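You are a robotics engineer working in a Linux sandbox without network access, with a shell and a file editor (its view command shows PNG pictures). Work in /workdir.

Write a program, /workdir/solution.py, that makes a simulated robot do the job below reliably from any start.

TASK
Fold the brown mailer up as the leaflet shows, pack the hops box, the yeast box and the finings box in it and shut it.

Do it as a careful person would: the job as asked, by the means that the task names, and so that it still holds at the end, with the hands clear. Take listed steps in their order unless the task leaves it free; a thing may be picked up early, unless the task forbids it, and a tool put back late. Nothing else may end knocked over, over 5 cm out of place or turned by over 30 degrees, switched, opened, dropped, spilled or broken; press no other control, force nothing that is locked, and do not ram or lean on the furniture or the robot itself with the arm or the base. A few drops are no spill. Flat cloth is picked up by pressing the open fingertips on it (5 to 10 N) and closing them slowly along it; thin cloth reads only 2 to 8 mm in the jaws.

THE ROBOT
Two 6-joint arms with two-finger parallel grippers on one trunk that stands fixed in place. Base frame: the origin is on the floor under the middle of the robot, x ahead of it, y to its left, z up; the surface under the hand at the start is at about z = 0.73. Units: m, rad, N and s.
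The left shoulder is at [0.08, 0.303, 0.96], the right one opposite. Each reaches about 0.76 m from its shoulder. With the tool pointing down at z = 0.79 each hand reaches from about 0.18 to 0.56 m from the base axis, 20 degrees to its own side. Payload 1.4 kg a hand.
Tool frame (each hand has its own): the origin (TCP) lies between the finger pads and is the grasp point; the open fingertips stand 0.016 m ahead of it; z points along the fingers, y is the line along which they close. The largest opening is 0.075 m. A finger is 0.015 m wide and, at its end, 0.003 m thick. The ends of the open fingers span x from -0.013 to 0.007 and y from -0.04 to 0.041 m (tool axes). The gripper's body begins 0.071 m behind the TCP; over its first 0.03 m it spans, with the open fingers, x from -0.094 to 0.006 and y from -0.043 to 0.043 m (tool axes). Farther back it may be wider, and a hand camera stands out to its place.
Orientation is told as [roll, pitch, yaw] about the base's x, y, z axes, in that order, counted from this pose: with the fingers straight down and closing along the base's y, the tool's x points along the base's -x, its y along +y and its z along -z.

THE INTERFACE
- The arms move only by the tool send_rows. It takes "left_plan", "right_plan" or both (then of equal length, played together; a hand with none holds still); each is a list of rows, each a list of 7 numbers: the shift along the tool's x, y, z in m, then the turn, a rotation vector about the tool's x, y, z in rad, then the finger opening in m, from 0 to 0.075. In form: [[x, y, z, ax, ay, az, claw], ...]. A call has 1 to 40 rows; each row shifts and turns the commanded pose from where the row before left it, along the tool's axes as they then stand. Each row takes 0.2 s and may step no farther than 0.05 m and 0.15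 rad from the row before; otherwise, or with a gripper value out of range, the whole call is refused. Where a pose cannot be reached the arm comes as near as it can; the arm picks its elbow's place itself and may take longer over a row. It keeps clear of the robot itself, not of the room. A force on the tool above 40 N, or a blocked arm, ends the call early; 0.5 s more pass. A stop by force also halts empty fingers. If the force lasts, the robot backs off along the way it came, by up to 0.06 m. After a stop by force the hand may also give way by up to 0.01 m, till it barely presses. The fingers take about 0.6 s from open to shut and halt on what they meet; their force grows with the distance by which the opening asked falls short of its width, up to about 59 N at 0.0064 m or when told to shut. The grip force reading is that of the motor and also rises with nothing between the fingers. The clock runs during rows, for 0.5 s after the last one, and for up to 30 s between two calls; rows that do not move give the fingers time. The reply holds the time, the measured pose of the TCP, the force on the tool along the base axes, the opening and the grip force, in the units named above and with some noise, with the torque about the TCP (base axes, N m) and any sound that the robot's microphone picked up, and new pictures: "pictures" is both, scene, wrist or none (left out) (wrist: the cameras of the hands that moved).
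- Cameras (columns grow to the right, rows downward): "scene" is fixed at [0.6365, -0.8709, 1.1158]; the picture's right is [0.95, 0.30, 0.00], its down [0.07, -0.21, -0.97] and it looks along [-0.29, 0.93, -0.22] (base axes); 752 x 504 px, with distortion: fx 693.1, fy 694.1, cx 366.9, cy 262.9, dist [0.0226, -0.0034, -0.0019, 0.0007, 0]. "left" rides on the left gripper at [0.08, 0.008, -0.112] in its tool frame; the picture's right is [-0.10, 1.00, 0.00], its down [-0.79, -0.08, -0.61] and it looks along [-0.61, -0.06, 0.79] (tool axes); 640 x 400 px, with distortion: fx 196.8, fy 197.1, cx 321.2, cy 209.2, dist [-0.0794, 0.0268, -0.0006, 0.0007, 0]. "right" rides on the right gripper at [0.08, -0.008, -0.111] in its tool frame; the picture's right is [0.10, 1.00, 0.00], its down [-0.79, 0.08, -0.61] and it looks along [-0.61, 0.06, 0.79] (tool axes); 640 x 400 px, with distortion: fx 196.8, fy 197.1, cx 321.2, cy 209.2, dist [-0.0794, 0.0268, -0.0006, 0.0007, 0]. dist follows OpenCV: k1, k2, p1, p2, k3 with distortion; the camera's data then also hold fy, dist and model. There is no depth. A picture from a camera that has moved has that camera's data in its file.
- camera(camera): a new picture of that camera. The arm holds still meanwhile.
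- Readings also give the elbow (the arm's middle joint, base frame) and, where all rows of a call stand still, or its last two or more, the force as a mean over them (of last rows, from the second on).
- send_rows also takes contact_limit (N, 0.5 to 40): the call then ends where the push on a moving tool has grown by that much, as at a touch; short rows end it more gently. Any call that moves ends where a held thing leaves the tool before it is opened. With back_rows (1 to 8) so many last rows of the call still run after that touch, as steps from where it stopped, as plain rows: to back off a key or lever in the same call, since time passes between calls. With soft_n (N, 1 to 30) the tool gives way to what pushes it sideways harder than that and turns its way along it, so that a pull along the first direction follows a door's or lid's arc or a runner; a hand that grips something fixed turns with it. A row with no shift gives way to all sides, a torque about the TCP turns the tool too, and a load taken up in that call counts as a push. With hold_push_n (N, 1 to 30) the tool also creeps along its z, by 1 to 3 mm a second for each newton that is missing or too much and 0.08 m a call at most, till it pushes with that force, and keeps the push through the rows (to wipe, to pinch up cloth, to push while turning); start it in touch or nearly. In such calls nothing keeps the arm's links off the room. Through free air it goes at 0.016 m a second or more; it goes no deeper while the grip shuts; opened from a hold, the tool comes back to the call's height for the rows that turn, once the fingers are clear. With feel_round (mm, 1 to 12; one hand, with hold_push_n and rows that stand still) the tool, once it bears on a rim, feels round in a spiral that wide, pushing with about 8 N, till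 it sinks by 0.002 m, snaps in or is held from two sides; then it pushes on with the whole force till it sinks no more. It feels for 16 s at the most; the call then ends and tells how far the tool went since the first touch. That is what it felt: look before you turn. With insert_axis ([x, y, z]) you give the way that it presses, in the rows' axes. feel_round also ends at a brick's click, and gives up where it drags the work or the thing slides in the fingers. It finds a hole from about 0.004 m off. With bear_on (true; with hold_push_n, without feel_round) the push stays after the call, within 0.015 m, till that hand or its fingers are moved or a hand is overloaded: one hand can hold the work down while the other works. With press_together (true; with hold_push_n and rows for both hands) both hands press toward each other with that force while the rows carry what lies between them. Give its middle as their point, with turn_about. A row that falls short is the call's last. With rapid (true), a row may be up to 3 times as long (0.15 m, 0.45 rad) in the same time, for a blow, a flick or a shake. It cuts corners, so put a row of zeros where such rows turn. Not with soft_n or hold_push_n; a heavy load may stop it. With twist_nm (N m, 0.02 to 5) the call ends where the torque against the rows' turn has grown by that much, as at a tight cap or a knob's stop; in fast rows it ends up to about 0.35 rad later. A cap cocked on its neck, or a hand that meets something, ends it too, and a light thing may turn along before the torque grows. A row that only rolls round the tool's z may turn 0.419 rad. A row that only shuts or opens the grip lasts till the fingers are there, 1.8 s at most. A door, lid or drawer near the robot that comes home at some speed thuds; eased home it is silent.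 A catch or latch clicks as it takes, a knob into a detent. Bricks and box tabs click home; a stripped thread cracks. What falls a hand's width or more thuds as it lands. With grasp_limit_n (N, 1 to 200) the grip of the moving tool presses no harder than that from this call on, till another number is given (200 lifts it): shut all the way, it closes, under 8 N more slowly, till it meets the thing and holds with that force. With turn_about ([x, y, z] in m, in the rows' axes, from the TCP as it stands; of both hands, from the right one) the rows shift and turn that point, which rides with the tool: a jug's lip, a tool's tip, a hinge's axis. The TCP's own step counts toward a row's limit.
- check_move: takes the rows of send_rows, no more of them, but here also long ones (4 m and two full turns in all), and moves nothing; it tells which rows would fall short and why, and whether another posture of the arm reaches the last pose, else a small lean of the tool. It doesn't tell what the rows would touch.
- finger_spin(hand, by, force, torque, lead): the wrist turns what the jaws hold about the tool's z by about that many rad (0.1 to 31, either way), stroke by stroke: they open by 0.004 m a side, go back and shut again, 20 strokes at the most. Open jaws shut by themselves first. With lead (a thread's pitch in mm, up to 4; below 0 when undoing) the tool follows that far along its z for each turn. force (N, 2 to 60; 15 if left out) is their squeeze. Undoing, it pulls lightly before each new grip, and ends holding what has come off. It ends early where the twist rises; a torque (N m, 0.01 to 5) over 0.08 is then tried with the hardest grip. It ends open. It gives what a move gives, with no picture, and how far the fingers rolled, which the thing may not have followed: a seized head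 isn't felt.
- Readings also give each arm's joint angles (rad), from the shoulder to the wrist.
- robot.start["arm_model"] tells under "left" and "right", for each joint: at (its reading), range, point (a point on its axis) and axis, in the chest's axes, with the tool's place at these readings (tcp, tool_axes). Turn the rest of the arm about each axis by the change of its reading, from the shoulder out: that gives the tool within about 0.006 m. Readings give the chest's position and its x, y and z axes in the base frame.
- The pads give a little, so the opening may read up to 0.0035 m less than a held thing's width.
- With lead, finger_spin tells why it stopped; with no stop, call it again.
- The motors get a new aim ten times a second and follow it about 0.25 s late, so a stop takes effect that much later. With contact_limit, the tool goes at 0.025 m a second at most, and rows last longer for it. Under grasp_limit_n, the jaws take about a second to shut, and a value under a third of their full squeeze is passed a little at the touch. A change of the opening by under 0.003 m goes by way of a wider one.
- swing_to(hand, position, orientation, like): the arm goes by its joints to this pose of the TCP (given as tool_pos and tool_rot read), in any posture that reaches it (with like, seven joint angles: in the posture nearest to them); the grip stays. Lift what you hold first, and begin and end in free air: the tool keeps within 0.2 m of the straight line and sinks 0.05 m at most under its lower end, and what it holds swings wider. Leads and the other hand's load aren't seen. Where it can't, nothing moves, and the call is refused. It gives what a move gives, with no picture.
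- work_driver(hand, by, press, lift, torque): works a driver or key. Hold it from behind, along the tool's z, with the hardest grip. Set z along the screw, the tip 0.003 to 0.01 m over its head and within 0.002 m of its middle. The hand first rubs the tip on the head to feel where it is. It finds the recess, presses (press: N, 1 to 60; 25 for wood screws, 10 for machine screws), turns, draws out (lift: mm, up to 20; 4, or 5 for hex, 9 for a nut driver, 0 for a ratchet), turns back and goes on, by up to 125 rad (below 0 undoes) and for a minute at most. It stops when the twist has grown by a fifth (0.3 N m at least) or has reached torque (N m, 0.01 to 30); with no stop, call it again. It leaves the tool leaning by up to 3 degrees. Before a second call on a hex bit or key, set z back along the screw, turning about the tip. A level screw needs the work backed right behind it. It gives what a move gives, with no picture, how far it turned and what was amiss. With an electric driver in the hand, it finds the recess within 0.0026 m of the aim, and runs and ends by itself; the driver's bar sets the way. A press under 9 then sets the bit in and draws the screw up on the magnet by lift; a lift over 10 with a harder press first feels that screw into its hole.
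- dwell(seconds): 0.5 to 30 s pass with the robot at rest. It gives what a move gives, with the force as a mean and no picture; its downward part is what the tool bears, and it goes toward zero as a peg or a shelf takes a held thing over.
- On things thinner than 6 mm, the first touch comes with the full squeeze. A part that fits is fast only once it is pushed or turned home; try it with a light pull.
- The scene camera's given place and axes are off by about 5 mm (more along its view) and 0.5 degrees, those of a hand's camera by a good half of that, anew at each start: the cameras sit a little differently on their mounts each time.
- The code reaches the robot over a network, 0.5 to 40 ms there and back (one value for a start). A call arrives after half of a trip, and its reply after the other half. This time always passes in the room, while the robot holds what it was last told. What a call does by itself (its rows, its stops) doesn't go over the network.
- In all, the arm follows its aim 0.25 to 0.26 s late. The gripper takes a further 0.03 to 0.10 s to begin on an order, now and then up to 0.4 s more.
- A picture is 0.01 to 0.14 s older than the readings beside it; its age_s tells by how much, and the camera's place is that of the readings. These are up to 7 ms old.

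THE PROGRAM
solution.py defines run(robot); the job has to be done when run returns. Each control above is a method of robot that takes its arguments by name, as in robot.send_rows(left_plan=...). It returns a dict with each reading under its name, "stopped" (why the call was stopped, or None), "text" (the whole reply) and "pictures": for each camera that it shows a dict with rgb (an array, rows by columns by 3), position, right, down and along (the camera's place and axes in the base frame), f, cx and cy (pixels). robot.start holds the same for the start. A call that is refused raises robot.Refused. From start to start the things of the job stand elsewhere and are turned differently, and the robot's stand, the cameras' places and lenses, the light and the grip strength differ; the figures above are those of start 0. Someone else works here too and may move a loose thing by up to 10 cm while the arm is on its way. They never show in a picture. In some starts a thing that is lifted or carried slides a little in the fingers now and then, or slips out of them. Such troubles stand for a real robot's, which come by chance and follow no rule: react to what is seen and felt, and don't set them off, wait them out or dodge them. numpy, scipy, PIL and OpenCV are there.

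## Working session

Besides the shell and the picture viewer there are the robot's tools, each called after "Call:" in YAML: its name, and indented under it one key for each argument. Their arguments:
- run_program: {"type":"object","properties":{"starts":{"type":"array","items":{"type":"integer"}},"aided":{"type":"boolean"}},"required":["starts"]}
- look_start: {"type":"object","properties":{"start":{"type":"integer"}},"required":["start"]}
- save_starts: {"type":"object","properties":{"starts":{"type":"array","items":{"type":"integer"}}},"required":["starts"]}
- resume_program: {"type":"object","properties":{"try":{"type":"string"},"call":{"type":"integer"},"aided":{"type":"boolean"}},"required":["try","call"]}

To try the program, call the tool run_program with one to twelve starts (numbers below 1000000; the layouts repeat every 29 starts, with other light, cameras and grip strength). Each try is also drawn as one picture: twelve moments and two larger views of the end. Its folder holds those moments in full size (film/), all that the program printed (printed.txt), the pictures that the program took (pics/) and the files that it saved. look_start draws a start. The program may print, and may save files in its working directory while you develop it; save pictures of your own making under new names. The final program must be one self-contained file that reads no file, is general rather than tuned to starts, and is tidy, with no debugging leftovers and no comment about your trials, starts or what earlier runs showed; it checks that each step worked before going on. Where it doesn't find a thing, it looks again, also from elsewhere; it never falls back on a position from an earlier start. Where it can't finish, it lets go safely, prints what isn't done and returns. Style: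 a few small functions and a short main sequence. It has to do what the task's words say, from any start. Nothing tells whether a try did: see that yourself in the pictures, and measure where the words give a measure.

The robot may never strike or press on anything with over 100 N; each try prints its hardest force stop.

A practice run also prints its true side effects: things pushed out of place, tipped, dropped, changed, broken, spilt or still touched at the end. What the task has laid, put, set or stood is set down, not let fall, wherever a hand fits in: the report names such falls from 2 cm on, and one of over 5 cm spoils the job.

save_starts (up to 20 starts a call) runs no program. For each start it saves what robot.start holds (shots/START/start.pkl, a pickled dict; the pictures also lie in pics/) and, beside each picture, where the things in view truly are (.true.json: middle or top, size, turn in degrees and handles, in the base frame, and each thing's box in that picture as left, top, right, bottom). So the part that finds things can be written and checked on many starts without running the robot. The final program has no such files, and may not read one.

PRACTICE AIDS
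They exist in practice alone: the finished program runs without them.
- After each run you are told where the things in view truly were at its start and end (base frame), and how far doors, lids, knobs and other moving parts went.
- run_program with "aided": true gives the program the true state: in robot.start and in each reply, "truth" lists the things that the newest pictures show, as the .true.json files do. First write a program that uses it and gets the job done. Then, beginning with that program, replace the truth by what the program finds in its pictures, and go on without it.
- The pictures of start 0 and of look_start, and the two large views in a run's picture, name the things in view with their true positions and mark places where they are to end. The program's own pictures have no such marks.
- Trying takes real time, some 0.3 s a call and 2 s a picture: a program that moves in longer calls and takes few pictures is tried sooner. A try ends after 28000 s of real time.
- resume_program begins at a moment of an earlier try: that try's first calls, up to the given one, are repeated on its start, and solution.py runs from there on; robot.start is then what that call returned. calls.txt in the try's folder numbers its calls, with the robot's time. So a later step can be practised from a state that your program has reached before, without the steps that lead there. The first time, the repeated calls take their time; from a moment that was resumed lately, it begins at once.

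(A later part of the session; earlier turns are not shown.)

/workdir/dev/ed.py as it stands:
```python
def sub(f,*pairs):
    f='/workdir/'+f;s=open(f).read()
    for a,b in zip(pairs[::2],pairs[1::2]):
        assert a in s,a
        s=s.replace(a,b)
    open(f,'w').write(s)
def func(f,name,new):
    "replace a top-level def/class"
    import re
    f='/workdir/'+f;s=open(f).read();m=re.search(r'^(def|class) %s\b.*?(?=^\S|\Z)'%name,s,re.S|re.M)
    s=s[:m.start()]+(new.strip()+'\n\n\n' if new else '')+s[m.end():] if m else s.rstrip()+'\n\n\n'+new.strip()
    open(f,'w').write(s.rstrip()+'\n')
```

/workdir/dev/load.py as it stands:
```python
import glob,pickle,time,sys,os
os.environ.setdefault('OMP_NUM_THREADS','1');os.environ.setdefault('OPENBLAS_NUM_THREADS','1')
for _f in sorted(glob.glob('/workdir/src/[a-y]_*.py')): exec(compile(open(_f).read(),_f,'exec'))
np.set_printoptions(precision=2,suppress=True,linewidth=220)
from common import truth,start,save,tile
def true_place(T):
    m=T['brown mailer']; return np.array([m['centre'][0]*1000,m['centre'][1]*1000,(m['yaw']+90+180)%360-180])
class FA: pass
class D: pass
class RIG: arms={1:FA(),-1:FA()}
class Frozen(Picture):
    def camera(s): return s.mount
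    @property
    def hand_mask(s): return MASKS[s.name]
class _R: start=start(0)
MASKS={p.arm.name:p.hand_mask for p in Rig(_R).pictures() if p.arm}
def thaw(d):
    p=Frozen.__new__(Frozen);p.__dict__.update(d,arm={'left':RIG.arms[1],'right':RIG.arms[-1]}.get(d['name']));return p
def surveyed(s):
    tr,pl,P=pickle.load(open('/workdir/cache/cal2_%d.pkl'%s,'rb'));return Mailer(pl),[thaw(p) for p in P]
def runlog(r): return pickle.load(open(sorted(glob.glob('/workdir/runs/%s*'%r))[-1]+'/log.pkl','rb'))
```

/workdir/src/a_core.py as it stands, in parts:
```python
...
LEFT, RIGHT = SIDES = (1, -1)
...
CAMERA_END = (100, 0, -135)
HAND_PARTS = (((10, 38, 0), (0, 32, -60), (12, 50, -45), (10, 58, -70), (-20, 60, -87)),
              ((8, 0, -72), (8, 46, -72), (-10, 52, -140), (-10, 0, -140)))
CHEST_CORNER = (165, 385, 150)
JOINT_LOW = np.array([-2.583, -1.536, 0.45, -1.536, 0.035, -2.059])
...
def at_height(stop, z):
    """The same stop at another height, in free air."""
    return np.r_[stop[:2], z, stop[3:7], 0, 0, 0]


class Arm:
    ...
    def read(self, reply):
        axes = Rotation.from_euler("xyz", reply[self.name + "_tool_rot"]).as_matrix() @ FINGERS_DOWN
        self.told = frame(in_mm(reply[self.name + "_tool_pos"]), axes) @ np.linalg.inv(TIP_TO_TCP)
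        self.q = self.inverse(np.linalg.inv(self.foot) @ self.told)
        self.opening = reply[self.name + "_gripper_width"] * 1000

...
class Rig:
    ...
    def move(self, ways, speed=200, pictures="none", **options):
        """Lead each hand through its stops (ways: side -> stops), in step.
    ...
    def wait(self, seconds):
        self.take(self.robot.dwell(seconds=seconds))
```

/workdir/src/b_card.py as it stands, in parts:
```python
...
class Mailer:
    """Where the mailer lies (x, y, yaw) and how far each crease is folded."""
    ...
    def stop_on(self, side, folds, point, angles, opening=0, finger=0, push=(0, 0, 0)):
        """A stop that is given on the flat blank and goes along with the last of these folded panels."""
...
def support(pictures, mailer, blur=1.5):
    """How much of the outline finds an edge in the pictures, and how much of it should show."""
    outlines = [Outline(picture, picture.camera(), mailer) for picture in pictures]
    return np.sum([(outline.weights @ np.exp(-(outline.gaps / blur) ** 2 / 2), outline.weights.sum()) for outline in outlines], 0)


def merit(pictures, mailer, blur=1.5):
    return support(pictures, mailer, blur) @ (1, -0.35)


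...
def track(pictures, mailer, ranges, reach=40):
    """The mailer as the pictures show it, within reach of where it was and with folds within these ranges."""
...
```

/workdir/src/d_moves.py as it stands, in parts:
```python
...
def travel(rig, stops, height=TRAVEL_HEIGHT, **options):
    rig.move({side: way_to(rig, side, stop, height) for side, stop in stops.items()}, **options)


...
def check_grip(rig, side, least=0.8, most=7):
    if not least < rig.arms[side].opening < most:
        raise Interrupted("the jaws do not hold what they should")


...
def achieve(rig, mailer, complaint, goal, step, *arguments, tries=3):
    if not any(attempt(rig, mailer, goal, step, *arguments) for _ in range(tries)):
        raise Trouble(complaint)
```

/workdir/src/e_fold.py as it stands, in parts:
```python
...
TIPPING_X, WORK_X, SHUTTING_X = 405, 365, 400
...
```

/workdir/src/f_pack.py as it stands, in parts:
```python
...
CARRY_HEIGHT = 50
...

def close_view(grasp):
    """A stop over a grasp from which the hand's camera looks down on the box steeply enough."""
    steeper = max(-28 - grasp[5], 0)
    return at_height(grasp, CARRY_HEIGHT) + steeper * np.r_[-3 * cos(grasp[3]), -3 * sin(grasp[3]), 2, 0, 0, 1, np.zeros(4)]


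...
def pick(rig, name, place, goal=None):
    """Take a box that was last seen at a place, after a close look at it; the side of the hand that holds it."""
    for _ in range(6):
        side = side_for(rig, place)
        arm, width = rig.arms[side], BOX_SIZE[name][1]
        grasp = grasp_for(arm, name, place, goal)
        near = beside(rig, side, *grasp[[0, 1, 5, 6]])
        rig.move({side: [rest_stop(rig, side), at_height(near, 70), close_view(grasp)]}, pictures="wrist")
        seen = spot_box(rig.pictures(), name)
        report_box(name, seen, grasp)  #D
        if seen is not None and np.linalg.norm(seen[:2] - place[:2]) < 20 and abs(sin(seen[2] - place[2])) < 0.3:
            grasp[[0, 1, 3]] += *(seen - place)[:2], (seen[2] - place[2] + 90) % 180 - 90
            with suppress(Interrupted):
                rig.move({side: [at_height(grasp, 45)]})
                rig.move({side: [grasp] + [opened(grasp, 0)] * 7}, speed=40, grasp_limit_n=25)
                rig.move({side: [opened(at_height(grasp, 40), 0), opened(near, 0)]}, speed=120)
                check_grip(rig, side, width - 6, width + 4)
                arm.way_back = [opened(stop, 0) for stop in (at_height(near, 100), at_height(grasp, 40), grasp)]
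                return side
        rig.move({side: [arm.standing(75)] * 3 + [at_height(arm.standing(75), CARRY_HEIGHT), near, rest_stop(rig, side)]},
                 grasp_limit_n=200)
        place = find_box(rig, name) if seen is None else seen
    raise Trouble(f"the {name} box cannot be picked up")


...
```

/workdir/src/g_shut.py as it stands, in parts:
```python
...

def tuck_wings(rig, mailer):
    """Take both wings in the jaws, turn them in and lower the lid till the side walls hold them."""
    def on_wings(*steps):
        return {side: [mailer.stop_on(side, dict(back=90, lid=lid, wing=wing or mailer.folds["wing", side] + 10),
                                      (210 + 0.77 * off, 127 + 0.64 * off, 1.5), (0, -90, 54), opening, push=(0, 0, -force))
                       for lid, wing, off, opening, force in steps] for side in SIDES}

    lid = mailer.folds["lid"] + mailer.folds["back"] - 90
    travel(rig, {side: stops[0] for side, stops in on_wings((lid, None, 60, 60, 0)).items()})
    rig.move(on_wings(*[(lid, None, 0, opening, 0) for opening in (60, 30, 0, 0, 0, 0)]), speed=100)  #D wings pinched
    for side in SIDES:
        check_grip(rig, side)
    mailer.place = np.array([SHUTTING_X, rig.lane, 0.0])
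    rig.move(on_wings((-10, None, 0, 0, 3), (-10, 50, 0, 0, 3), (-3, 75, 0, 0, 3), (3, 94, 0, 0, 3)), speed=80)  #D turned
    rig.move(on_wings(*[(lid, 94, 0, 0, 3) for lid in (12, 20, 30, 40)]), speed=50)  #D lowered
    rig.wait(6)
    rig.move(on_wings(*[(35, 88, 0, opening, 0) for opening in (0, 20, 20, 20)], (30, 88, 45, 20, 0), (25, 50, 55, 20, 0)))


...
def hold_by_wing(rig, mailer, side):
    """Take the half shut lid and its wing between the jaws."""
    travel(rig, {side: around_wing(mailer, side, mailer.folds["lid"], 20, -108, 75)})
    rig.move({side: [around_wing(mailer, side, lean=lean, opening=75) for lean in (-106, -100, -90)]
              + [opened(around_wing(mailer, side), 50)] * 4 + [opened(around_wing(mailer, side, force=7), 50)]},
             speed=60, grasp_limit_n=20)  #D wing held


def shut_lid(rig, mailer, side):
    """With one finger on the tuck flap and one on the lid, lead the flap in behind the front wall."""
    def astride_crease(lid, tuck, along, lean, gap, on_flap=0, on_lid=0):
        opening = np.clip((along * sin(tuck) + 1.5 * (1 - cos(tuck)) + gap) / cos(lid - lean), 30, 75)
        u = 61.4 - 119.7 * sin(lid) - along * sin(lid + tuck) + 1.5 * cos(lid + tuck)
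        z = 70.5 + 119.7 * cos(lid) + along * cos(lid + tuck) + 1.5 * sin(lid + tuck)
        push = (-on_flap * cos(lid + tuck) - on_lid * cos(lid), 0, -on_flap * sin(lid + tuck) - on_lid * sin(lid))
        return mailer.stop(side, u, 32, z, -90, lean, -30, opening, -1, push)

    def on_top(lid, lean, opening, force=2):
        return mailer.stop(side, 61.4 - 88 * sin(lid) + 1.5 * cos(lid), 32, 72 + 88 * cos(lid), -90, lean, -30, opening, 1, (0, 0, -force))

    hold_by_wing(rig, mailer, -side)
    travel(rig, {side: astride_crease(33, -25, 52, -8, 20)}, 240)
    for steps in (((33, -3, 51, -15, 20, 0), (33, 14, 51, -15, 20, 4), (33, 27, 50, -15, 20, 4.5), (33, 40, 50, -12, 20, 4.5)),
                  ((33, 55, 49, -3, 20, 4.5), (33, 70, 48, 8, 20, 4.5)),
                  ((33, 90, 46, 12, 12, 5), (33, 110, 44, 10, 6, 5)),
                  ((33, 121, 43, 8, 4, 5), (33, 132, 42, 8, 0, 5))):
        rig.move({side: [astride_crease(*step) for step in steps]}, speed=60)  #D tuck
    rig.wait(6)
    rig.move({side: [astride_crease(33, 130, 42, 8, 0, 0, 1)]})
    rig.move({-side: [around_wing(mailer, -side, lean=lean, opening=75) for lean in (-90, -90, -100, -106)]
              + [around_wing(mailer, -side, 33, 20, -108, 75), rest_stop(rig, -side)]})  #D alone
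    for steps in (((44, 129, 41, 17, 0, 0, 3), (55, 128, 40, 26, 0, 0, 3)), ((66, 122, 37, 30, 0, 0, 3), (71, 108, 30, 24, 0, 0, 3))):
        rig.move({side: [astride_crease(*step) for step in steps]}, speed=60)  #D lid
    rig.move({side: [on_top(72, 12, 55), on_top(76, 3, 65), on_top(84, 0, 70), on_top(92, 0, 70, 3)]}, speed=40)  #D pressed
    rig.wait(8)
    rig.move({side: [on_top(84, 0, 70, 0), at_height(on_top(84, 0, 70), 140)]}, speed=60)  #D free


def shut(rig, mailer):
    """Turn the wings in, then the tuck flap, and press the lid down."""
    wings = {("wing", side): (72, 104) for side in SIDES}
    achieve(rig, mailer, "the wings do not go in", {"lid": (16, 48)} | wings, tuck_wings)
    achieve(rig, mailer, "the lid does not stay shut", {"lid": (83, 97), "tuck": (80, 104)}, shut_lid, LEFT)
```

View /workdir/v/a.png

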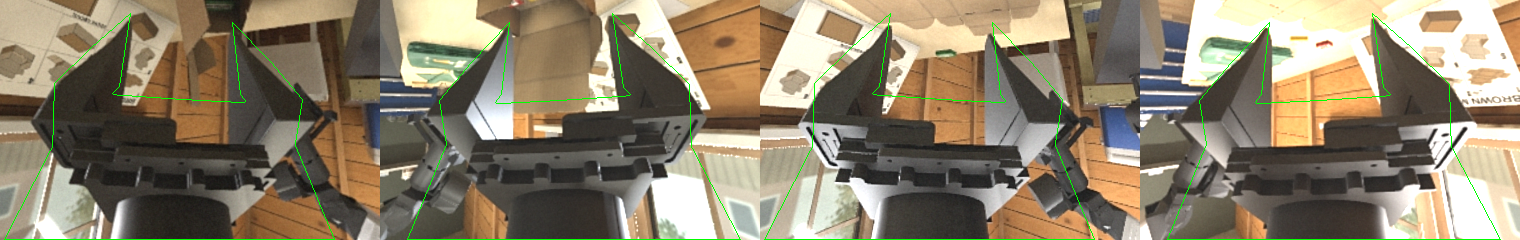

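```bash
cd /workdir/dev; python - <<'E'
from ed import *
s=open('/workdir/src/a_core.py').read()
sub('src/a_core.py',s[s.index('HAND_PARTS ='):s.index('CHEST_CORNER =')],'''HAND_PARTS = (((10, 37, 0), (-70, 35, -87), (12, 50, -45), (8, 60, -87)),
              ((8, 0, -85), (8, 60, -85), (-10, 60, -140), (-10, 0, -140)))
''')
E
cat > t24.py <<'E'
exec(open('load.py').read())
for r in ('061_start12','061_start4','051_start17','051_start21'):
    L=runlog(r);out=[]
    for i,e in enumerate(L):
        if 'm' in e:
            P=[thaw(p) for p in [x for x in L[:i+1] if x['pictures']][-1]['pictures']];a,b=support(P,Mailer(*e['m']));out.append('%d:%.2f'%(e['n'],a/b))
    print(r,*out)
L={e['n']:e for e in runlog('061_start12')}
for n,prev,res in ((230,214,231),(248,231,250)):
    P=[thaw(p) for p in L[n]['pictures']];m=Mailer(*L[prev]['m'])
    if n==248: m.folds.update(lid=33,tuck=130)
    print('shut',support(P,Mailer(*L[res]['m'])),merit(P,Mailer(*L[res]['m'])))
    R={'lid':(-4,100),'tuck':(-4,130),('wing',1):(20,100),('wing',-1):(20,100)}
    f=track(P,m,R);print(f.place,[round(f.folds[k]) for k in R],support(P,f),merit(P,f))
E
python t24.py
```

```text
061_start12 25:0.72 30:0.73 36:0.73 48:0.74 53:0.82 61:0.78 65:0.70 77:0.68 89:0.77 101:0.81 105:0.78 111:0.78 124:0.79 128:0.77 134:0.71 144:0.79 153:0.79 169:0.79 185:0.80 195:0.78 203:0.85 214:0.76 231:0.78 250:0.80
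061_start4 25:0.90 30:0.85 36:0.78 48:0.76 53:0.82 63:0.82 67:0.73 79:0.81 91:0.83 103:0.76 107:0.74 113:0.79 126:0.80 130:0.76 136:0.78 149:0.78 158:0.78 173:0.84 188:0.68
051_start17 44:0.89 49:0.89 54:0.85 60:0.80 72:0.81 77:0.82 83:0.84 88:0.81 94:0.83 99:0.80 107:0.81 116:0.79 128:0.82 140:0.79 153:0.77 166:0.77 179:0.79
051_start21 31:0.72 36:0.88 42:0.86 48:0.86 54:0.86 66:0.82 71:0.82 77:0.81 82:0.79 90:0.74 99:0.81 111:0.81 123:0.80 142:0.76 155:0.71 168:0.75
shut [449.166  577.0248] 247.20734482897802
[402.404   14.0788 -26.9087] [10, 128, 56, 46] [475.6641 641.6733] 251.07841637890144
shut [448.1166 561.6717] 251.53147949543802
[407.5709  28.3333 -29.1744] [17, -4, 56, 44] [459.6587 588.9287] 253.5336925283537
```

```bash
cd /workdir/dev; python - <<'E'
from ed import *
func('src/g_shut.py','tuck_wings','''
def on_wing(mailer, side, lid, wing=None, off=0, opening=0, force=0):
    """A stop for jaws on a wing's front corner, or so far off it, for these folds of lid and wing."""
    folds = dict(back=90, lid=lid, wing=wing or mailer.folds["wing", side] + 10)
    return mailer.stop_on(side, folds, (210 + 0.77 * off, 127 + 0.64 * off, 1.5), (0, -90, 54), opening, push=(0, 0, -force))


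def tuck_wings(rig, mailer):
    """Take both wings in the jaws, turn them in and lower the lid till they are between the side walls."""
    lid = mailer.folds["lid"] + mailer.folds["back"] - 90
    travel(rig, {side: on_wing(mailer, side, lid, off=60, opening=60) for side in SIDES})
    rig.move({side: [on_wing(mailer, side, lid, opening=opening) for opening in (60, 30, 0, 0, 0, 0)] for side in SIDES}, speed=100)  #D wings pinched
    for side in SIDES:
        check_grip(rig, side)
    mailer.place = np.array([SHUTTING_X, rig.lane, 0.0])
    steps = ((-8, None), (-8, 50), (-3, 75), (3, 94), (12, 94), (20, 94), (30, 94), (42, 94))
    rig.move({side: [on_wing(mailer, side, *step, force=3) for step in steps] for side in SIDES}, speed=60)  #D lowered
    rig.wait(6)
    rig.move({side: [on_wing(mailer, side, 33, 90, force=3)] for side in SIDES}, speed=60)  #D eased
    mailer.folds |= {"back": 90, "lid": 33, ("wing", LEFT): 88, ("wing", RIGHT): 88}


def leave_wing(rig, mailer, side):
    steps = [(33, 88, 0, opening) for opening in (0, 20, 20, 20)] + [(33, 88, 45, 20), (30, 50, 55, 20)]
    rig.move({side: [on_wing(mailer, side, *step) for step in steps]})  #D left wing
''')
sub('src/g_shut.py','''    hold_by_wing(rig, mailer, -side)
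''','''    tuck_wings(rig, mailer)
    leave_wing(rig, mailer, -side)
    hold_by_wing(rig, mailer, -side)
    leave_wing(rig, mailer, side)
''','''    wings = {("wing", side): (72, 104) for side in SIDES}
    achieve(rig, mailer, "the wings do not go in", {"lid": (16, 48)} | wings, tuck_wings)
''','')
func('src/f_pack.py','close_view','')
sub('src/f_pack.py',"close_view(grasp)], pictures","at_height(grasp, CARRY_HEIGHT)], pictures") if 0 else 0
sub('src/f_pack.py',"at_height(near, 70), close_view(grasp)]}","at_height(near, 70)] + [at_height(grasp, CARRY_HEIGHT)] * 5}")
E
cat par; sed -n 1,200p sim.py | grep -n "OPT\|def " | cut -c1-170
```

```text
#!/bin/bash
# ./par "common args" "opts1" "opts2" ...
c=$1;shift;i=0
for o in "$@"; do i=$((i+1)); (echo "== $o"; python sim.py $c $o 2>&1 | cut -c1-230 | grep -v "^   #.*wing [0-9]$") > /tmp/o_$i & [ $((i%2)) = 0 ] && wait; done; wait; cat /tmp/o_*; rm /tmp/o_*
4:OPT=dict(mu=0.5,pad=0.55,M=0.63,seed=0,err=0,con=1,start=6)
5:def prism(poly,z0,z1): return [(u,v,z) for u,v in poly for z in (z0,z1)]
6:def nm(k): return k if isinstance(k,str) else SIDE_NAME[k[1]][0]+'_'+k[0].replace(' ','')
7:def f(a): return ' '.join('%.6f'%x for x in np.ravel(a)/1000)
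9:def box(lo,hi): return [(x,y,z) for x in (lo[0],hi[0]) for y in (lo[1],hi[1]) for z in (lo[2],hi[2])]
10:def cyl(x,r,z0,z1): return prism([(x+r*cos(a),r*sin(a)) for a in range(0,360,45)],z0,z1)
11:def build(place):
13:    def geom(n,v,extra): A.append('<mesh name="%s" vertex="%s"/>'%(n,f(np.array(v,float))));return '<geom name="%s" type="mesh" mesh="%s" %s/>'%(n,n,extra)
14:    def panel(k,o):
19:        s+=geom(nm(k),np.array(prism(poly,0,3))-c,'density="170" contype="1" conaffinity="7" friction="%f"'%OPT['mu'])
21:    def arm(s):
30:                x+=geom(n+('tip','mid','top')[j]+'+-'[g*s<0],np.array([(xx,g*y,-d) for d,x0,x1,t in SL[a:b] for xx in (x0,x1) for y in (0,t)])+W,G+'friction="%f"'%OPT[
35:    if OPT.get('boxes'):
37:            p={'hops':(601,151,-15),'yeast':(543,-317,-75),'finings':(689,-358,-34)}[n] if OPT['boxes']==1 else (place[0],place[1]+v,0)
38:            B+='<body name="%s" pos="%s" euler="0 0 %f"><freejoint/>'%(n,f([*p[:2],h/2+3.2]),np.radians(p[2]))+geom(n,box((-l/2,-w/2,-h/2),(l/2,w/2,h/2)),'density="%f"
39:    return mujoco.MjModel.from_xml_string('<mujoco><compiler angle="radian"/><option timestep="0.001" integrator="implicitfast" cone="elliptic" impratio="10" noslip_it
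42:def guard(F):
49:    def __init__(s,place):
52:        s.M=np.array([L[k if isinstance(k,str) else k[0]] for k in s.keys])*OPT['M']/1000;s.peak=np.zeros(len(s.cj));s.ref=s.peak.copy();s.creep=s.peak.copy()
53:        s.k={};s.aq={};s.fq={};s.cmd={};s.w={1:75,-1:75};s.lim={1:59,-1:59};s.tq={};rng=np.random.default_rng(int(OPT['seed']));s.off={}
55:            a=s.k[h]=Arm.__new__(Arm);a.side=h;a.foot=frame((60,300*h,230));n='LR'[h<0];s.off[h]=frame(rng.normal(size=3)*OPT['err']*(1,1,.4))
60:    def preset(s,folds,peaks={}):
64:    def erect(s,lid=-11,tuck=0,wing=0):
68:    def ik(s,h,T): return s.k[h].inverse(np.linalg.inv(s.k[h].foot)@s.off[h]@T)
69:    def steps(s,T,goal=None):
92:        if OPT.get('watch'):
95:                if ':'.join(g)==OPT['watch']:
99:    def reply(s):
106:        if OPT.get('boxes'): r['truth']+=[dict(name=n+' box',centre=d.body(n).xpos+(0,0,.73),yaw=np.degrees(np.arctan2(d.body(n).xmat[3],d.body(n).xmat[0])),tilt=roun
107:        t=['%s %.0f'%kv for kv in s.touch.items() if kv[1]>.3 and OPT['con'] and (OPT['con']>1 or not any(x in kv[0] for x in ('tip','mid','top+','top-'))) and not (k
109:    def go(s,T,goal):
114:    def send_rows(s,left_plan=None,right_plan=None,grasp_limit_n=None,**kw):
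123:    def swing_to(s,hand,position,orientation):
126:    def dwell(s,seconds): s.steps(seconds);return s.reply()
127:    def draw(s,q,az,el,sc=0.85,size=(400,330)):
141:    def shots(s,calls,views=((30,30),),per=1,cols=4,name='a.png'):
150:def begin(robot):
153:    rig.take(robot.start);rig.lane=OPT.get('lane',0);D.m=Mailer(D.place);return rig,D.m
154:def look(rig,m,goal=None,sides=SIDES):
156:    m.place=D.place+RNG.normal(size=3)*OPT.get('see',0)*(1,1,.3);m.folds={k:v+RNG.normal()*OPT.get('see',0) for k,v in D.folds.items()};report(m,1,['back','lid','fron
158:def spot_box(P,name,floor=0): return gauged(D.things[name+' box'])
162:        if '=' in a: k,v=a.split('=');OPT[k]=eval(v)
163:    nums=[float(a) for a in sys.argv[2:] if '=' not in a];START=OPT['start']
```

```bash
cd /workdir && ls && wc -l src/*.py
```

```text
__pycache__
cache
dev
mk
nt
pics
runs
shots
solution.py
src
src_048
start0
v
  329 src/a_core.py
  291 src/b_card.py
   83 src/c_things.py
  120 src/d_moves.py
   38 src/d_survey.py
  318 src/e_fold.py
  176 src/f_pack.py
   79 src/g_shut.py
   36 src/h_main.py
   78 src/z_dev.py
 1548 total
```

```bash
cd /workdir && cat src/a_core.py
```

```text
"""Fold the brown mailer, pack the three boxes in it and shut it.

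Lengths are in mm and angles in degrees, except for joints (rad). The mailer's own axes are
u (toward the lid), v (to the left) and z (up from the table), from the middle of its base.
A side is +1 for left and -1 for right; most moves are written for the left and mirrored.
"""
import re
from contextlib import suppress
from functools import cached_property
from itertools import product

import cv2
import numpy as np
from scipy.ndimage import map_coordinates
from scipy.spatial.transform import Rotation

LEFT, RIGHT = SIDES = (1, -1)
SIDE_NAME = {LEFT: "left", RIGHT: "right"}
TABLE_HEIGHT = 730.0


class Trouble(Exception):
    """A step that could not be brought to its end."""


class Interrupted(Trouble):
    """A move that was stopped, or a grip that caught nothing; the step may be tried again."""


# ---------------------------------------------------------------- geometry

def frame(origin=(0, 0, 0), axes=np.eye(3)):
    matrix = np.eye(4)
    matrix[:3, :3], matrix[:3, 3] = axes, origin
    return matrix


def turned(vector):
    return cv2.Rodrigues(np.asarray(vector, float))[0]


def nudge(six):
    """The frame of a shift (first three numbers) and a rotation vector (last three)."""
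    return frame(six[:3], turned(six[3:]))


def on_table(x, y, yaw):
    return frame((x, y, 0), turned((0, 0, np.radians(yaw))))


def carry(matrix, points):
    return np.asarray(points, float) @ matrix[:3, :3].T + matrix[:3, 3]


def difference(start, end):
    """Shift and rotation vector that lead from one frame to another, in the axes of the first."""
    step = np.linalg.inv(start) @ end
    return np.r_[step[:3, 3], Rotation.from_matrix(step[:3, :3]).as_rotvec()]


def cos(degrees):
    return np.cos(np.radians(degrees))


def sin(degrees):
    return np.sin(np.radians(degrees))


def blend(key, table):
    """The values of a table, interpolated between its keys."""
    return [np.interp(key, list(table), column) for column in zip(*table.values())]


def sample(image, spots):
    """The values of an image at these spots (column, row)."""
    if image.ndim == 3:
        return np.stack([sample(layer, spots) for layer in np.moveaxis(image, 2, 0)], -1)
    return map_coordinates(image, [spots[..., 1], spots[..., 0]], order=1, mode="nearest")


def in_mm(position):
    """A position as the robot tells it, in mm and counted from the table top."""
    return np.asarray(position, float) * 1000 - (0, 0, TABLE_HEIGHT)


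# ---------------------------------------------------------------- arms

FINGERS_DOWN = np.diag([-1.0, 1.0, -1.0])
TIP_TO_TCP = frame((0, 0, -16))
WRIST_TO_TIP = np.array([44, 0, 182.5])
CAMERA_END = (100, 0, -135)
HAND_PARTS = (((10, 37, 0), (-70, 35, -87), (12, 50, -45), (8, 60, -87)),
              ((8, 0, -85), (8, 60, -85), (-10, 60, -140), (-10, 0, -140)))
CHEST_CORNER = (165, 385, 150)
JOINT_LOW = np.array([-2.583, -1.536, 0.45, -1.536, 0.035, -2.059])
JOINT_HIGH = np.array([3.019, 2.059, 3.054, 1.536, 3.107, 2.059])
STIFFNESS = np.array([300, 300, 300, 20, 20, 10]) * 1000
FRICTION_LAG = np.array([0.5, 3, 1.5, 8, 7.5, 11]) / 1000
# Errors of an arm: joint offsets, place of its foot, place of its camera, sag and backlash.
TRIM_USUAL = np.r_[np.zeros(18), 4, 2, 8, 4, 2, 2, -1.3, -1, 0, -2.2, -2.1, -3.5] / 1000
TRIM_SPREAD = np.r_[0.02, 0.015, 0.015, [0.04] * 3, 12, 8, 6, 0.006, 0.006, 1e-4, [3] * 3, [0.006] * 3,
                    [0.008] * 4, [0.002] * 2, [0.001] * 6]


def hand_axes(yaw, lean, pitch):
    """Yaw turns the jaws, lean tilts the pads, and pitch swings the fingers in the pads' plane."""
    return Rotation.from_euler("ZXY", (yaw, lean, pitch), degrees=True).as_matrix() @ FINGERS_DOWN


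def hand_frame(stop):
    """The fingertips' frame at a stop: x, y, z, yaw, lean, pitch, opening and the push (N) along x, y, z."""
    return frame(stop[:3], hand_axes(*stop[3:6]))


def opened(stop, opening):
    return np.r_[stop[:6], opening, stop[7:]]


def at_height(stop, z):
    """The same stop at another height, in free air."""
    return np.r_[stop[:2], z, stop[3:7], 0, 0, 0]


class Arm:
    """Kinematics of one arm, with the errors of its readings."""

    def __init__(self, side, reply):
        self.side, self.name = side, SIDE_NAME[side]
        self.foot = frame((60, 300 * side, 960 - TABLE_HEIGHT))
        self.trim = TRIM_USUAL.copy()
        self.drive = np.zeros(6)
        self.table_tint, self.way_back = None, []
        self.read(reply)
        self.restart(self.opening)

    def forward(self, q):
        """The fingertips' frame at these joint angles, seen from the arm's foot."""
        links = (((0, 0, 0), (0, 0, -self.side * q[0])), ((20, 0, 0), (0, q[1], 0)),
                 ((0, 0, 264), (0, q[2], 0)), ((-60, 0, 245), (0, q[3], 0)),
                 ((0, 0, 74), (self.side * (np.pi / 2 - q[4]), 0, 0)), ((0, 0, 0), (0, 0, -self.side * q[5])))
        place, axes = np.zeros(3), np.eye(3)
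        for offset, rotation in links:
            place, axes = place + axes @ offset, axes @ turned(rotation)
        return frame(place + axes @ WRIST_TO_TIP, axes)

    def inverse(self, tip):
        """The joint angles for a fingertip frame that is given from the arm's foot."""
        wrist, fingers, up = carry(tip, -WRIST_TO_TIP), tip[:3, 2], np.array([0, 0, 1.0])
        heading = np.arctan2(wrist[1], wrist[0])
        out = np.array([np.cos(heading), np.sin(heading), 0])
        sideways = np.arcsin(np.clip(fingers @ np.cross(up, out), -1, 1))
        dip = np.arctan2(fingers @ out, fingers[2]) % (2 * np.pi)
        reach, height = wrist @ out - 20 - 74 * np.sin(dip), wrist[2] - 74 * np.cos(dip)
        upper, fore, kink = 264, np.hypot(60, 245), np.arctan2(60, 245)
        bend = np.arccos(np.clip((reach ** 2 + height ** 2 - upper ** 2 - fore ** 2) / (2 * upper * fore), -1, 1))
        shoulder = np.arctan2(reach, height) - np.arctan2(fore * np.sin(bend), upper + fore * np.cos(bend))
        unrolled = out * np.cos(dip) - up * np.sin(dip)
        roll = np.arctan2(np.cross(unrolled, tip[:3, 0]) @ fingers, unrolled @ tip[:3, 0])
        return np.array([-self.side * heading, shoulder, bend + kink, dip - shoulder - bend - kink,
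                         np.pi / 2 + self.side * sideways, -self.side * roll])

    @staticmethod
    def joint_errors(q, drive, trim):
        dip = q[1] + q[2] + q[3]
        load = np.array([np.sin(q[1]), np.sin(q[1] + q[2]), np.sin(dip), -np.cos(q[4]) * np.cos(dip)])
        sag = trim[18:22] * load + np.r_[0, 0, trim[22:24]] * np.tanh(25 * load)
        return trim[:6] + np.r_[0, sag, 0] + trim[24:] * drive

    def true_tip(self, q, drive, trim):
        return self.foot @ nudge(trim[6:12]) @ self.forward(q + self.joint_errors(q, drive, trim))

    def joints_for(self, stop):
        """The joint readings at which the fingertips truly are at a stop."""
        q = self.inverse(np.linalg.inv(self.foot @ nudge(self.trim[6:12])) @ hand_frame(stop))
        return q - self.joint_errors(q, self.drive, self.trim)

    def give(self, q, push):
        """How far the soft joints give when the fingertips push with this force."""
        if not push.any():
            return 0
        levers = np.array([self.forward(q + step)[:3, 3] for step in np.eye(6) / 1000]) - self.forward(q)[:3, 3]
        return levers * 1000 @ push / STIFFNESS

    def room(self, stop):
        """How far (rad) the joints stay from their limits at a stop, and the camera (dm) from the robot's chest."""
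        q = self.joints_for(stop)
        camera = carry(hand_frame(stop), CAMERA_END)
        return min(*(q - JOINT_LOW), *(JOINT_HIGH - q), (np.abs(camera) - CHEST_CORNER).max() / 100)

    def read(self, reply):
        axes = Rotation.from_euler("xyz", reply[self.name + "_tool_rot"]).as_matrix() @ FINGERS_DOWN
        self.told = frame(in_mm(reply[self.name + "_tool_pos"]), axes) @ np.linalg.inv(TIP_TO_TCP)
        self.q = self.inverse(np.linalg.inv(self.foot) @ self.told)
        self.opening = reply[self.name + "_gripper_width"] * 1000

    @property
    def tip(self):
        return self.true_tip(self.q, self.drive, self.trim)

    def standing(self, opening):
        """The stop at which the hand now is."""
        angles = Rotation.from_matrix(self.tip[:3, :3] @ FINGERS_DOWN).as_euler("ZXY", degrees=True)
        return np.r_[self.tip[:3, 3], angles, opening, 0, 0, 0]

    def restart(self, opening):
        """Count the next rows from where the arm stands."""
        self.stop, self.aim, self.sent = self.standing(opening), self.q, self.told @ TIP_TO_TCP
        self.adrift, self.behind = True, False

    def step(self, stop):
        """The row that leads on toward a stop, aimed ahead by what the push and the joints' friction take."""
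        turn = self.joints_for(stop) - self.aim
        haste = max(1, np.abs(turn).max() / 0.16)
        q, self.drive = self.aim + turn / haste, np.clip(self.drive + turn / 0.004, -1, 1)
        target = self.foot @ self.forward(q + FRICTION_LAG * self.drive + self.give(q, stop[7:])) @ TIP_TO_TCP
        step = difference(self.sent, target)
        rows = max(1, np.linalg.norm(step[:3]) / 49, np.linalg.norm(step[3:]) / 0.148)
        self.stop, self.aim, self.sent, self.behind = stop, q, self.sent @ nudge(step / rows), haste * rows > 1
        return np.r_[step[:3] / rows / 1000, step[3:] / rows, np.clip(stop[6], 0, 75) / 1000].tolist()


class Picture:
    """A picture, with the camera's place as well as it is known."""

    def __init__(self, data, arm=None):
        self.rgb, self.arm = np.asarray(data["rgb"]), arm
        self.lens = np.array([[data["f"], 0, data["cx"]], [0, data.get("fy", data["f"]), data["cy"]], [0, 0, 1.0]])
        self.distortion = np.array(data.get("dist", np.zeros(5)), float)
        self.mount = frame(in_mm(data["position"]), np.array([data["right"], data["down"], data["along"]]).T)
        if arm:
            self.mount = np.linalg.inv(arm.told) @ self.mount
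            self.q, self.drive, self.opening = arm.q, arm.drive, arm.opening

    @cached_property
    def logs(self):
        return np.log(cv2.GaussianBlur(self.rgb.astype(np.float32), (0, 0), 0.7) + 6)

    @cached_property
    def edges(self):
        return Edges(self)

    @cached_property
    def hand_mask(self):
        """The pixels that the camera's own open hand covers."""
        mask = np.zeros(self.rgb.shape[:2], np.uint8)
        for part, side in product(HAND_PARTS, SIDES):
            cv2.fillConvexPoly(mask, cv2.convexHull(np.int32(self.project(self.mount, np.multiply(part, (1, side, 1))))), 1)
        return mask

    def camera(self, trim=None):
        if not self.arm:
            return self.mount
        trim = self.arm.trim if trim is None else trim
        return self.arm.true_tip(self.q, self.drive, trim) @ self.mount @ nudge(trim[12:18])

    def project(self, camera, points):
        seen = (points - camera[:3, 3]) @ camera[:3, :3]
        depth = np.maximum(seen[..., 2], 1.0)
        x, y = seen[..., 0] / depth, seen[..., 1] / depth
        k1, k2, p1, p2, k3 = self.distortion
        r = np.minimum(x * x + y * y, 6.0)
        gain = 1 + r * (k1 + r * (k2 + r * k3))
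        x, y = x * gain + 2 * p1 * x * y + p2 * (r + 2 * x * x), y * gain + p1 * (r + 2 * y * y) + 2 * p2 * x * y
        return np.stack([x, y], -1) * np.diag(self.lens)[:2] + self.lens[:2, 2]

    def shows(self, pixels, border=4):
        return ((pixels > border) & (pixels < np.array(self.rgb.shape[1::-1]) - 1 - border)).all(-1)


class Rig:
    """Both arms and the cameras. The lane is the y along which the mailer is worked on."""

    def __init__(self, robot):
        self.robot, self.reply = robot, robot.start
        self.arms = {side: Arm(side, robot.start) for side in SIDES}
        self.lane, self.clicks = 0, 0

    def take(self, reply):
        self.reply = reply
        self.clicks += reply["text"].count("click")
        for arm in self.arms.values():
            arm.read(reply)

    def pictures(self):
        arms = {arm.name: arm for arm in self.arms.values()}
        return [Picture(data, arms.get(name)) for name, data in self.reply["pictures"].items()]

    def path(self, ways, speed):
        """The hands' stops for each row of a move."""
        starts = [self.arms[side].stop for side in ways]
        for ends in zip(*ways.values()):
            legs = np.abs(np.subtract(ends, starts))
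            rows = np.maximum(np.linalg.norm(legs[:, :3], axis=1) / (0.2 * speed), legs[:, 3:6].sum(1) / 7)
            for share in np.linspace(0, 1, int(max(rows + legs[:, 7:] @ (0.3, 0.3, 0.1))) + 2)[1:]:
                yield [opened(a + (b - a) * share, b[6]) for a, b in zip(starts, ends)]
            starts = ends

    def move(self, ways, speed=200, pictures="none", **options):
        """Lead each hand through its stops (ways: side -> stops), in step.

        The robot also stops where card gives way between the jaws; such a move is taken up again."""
        arms, path = [self.arms[side] for side in ways], list(self.path(ways, speed))
        while path:
            plans, done = {arm.name + "_plan": [] for arm in arms}, [0]
            while done[-1] < len(path) and len(done) <= 40:
                for arm, stop in zip(arms, path[done[-1]]):
                    plans[arm.name + "_plan"].append(arm.step(stop))
                done.append(done[-1] + (not any(arm.behind for arm in arms)))
            self.take(self.robot.send_rows(pictures=pictures if done[-1] == len(path) else "none", **plans, **options))
            cut = re.search(r"stopped in row (\d+).*left the tool", self.reply["text"])
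            for arm in arms:
                if self.reply["stopped"] or arm.name + " hand out of reach" in self.reply["text"]:
                    arm.restart(arm.stop[6])
            if self.reply["stopped"] and "left the tool" not in self.reply["text"]:
                raise Interrupted("the arm was stopped")
            path = path[done[int(cut[1]) if cut else -1]:]

    def swing(self, side, stop):
        """Go to a stop in free air by the joints; this also fixes the pose that rows count from."""
        arm = self.arms[side]
        arm.adrift, arm.behind = False, True
        while arm.behind:
            arm.step(opened(stop, arm.stop[6]))
        position = (arm.sent[:3, 3] + (0, 0, TABLE_HEIGHT)) / 1000
        angles = Rotation.from_matrix(arm.sent[:3, :3] @ FINGERS_DOWN).as_euler("xyz")
        self.take(self.robot.swing_to(hand=arm.name, position=position.tolist(), orientation=angles.tolist()))

    def wait(self, seconds):
        self.take(self.robot.dwell(seconds=seconds))
```

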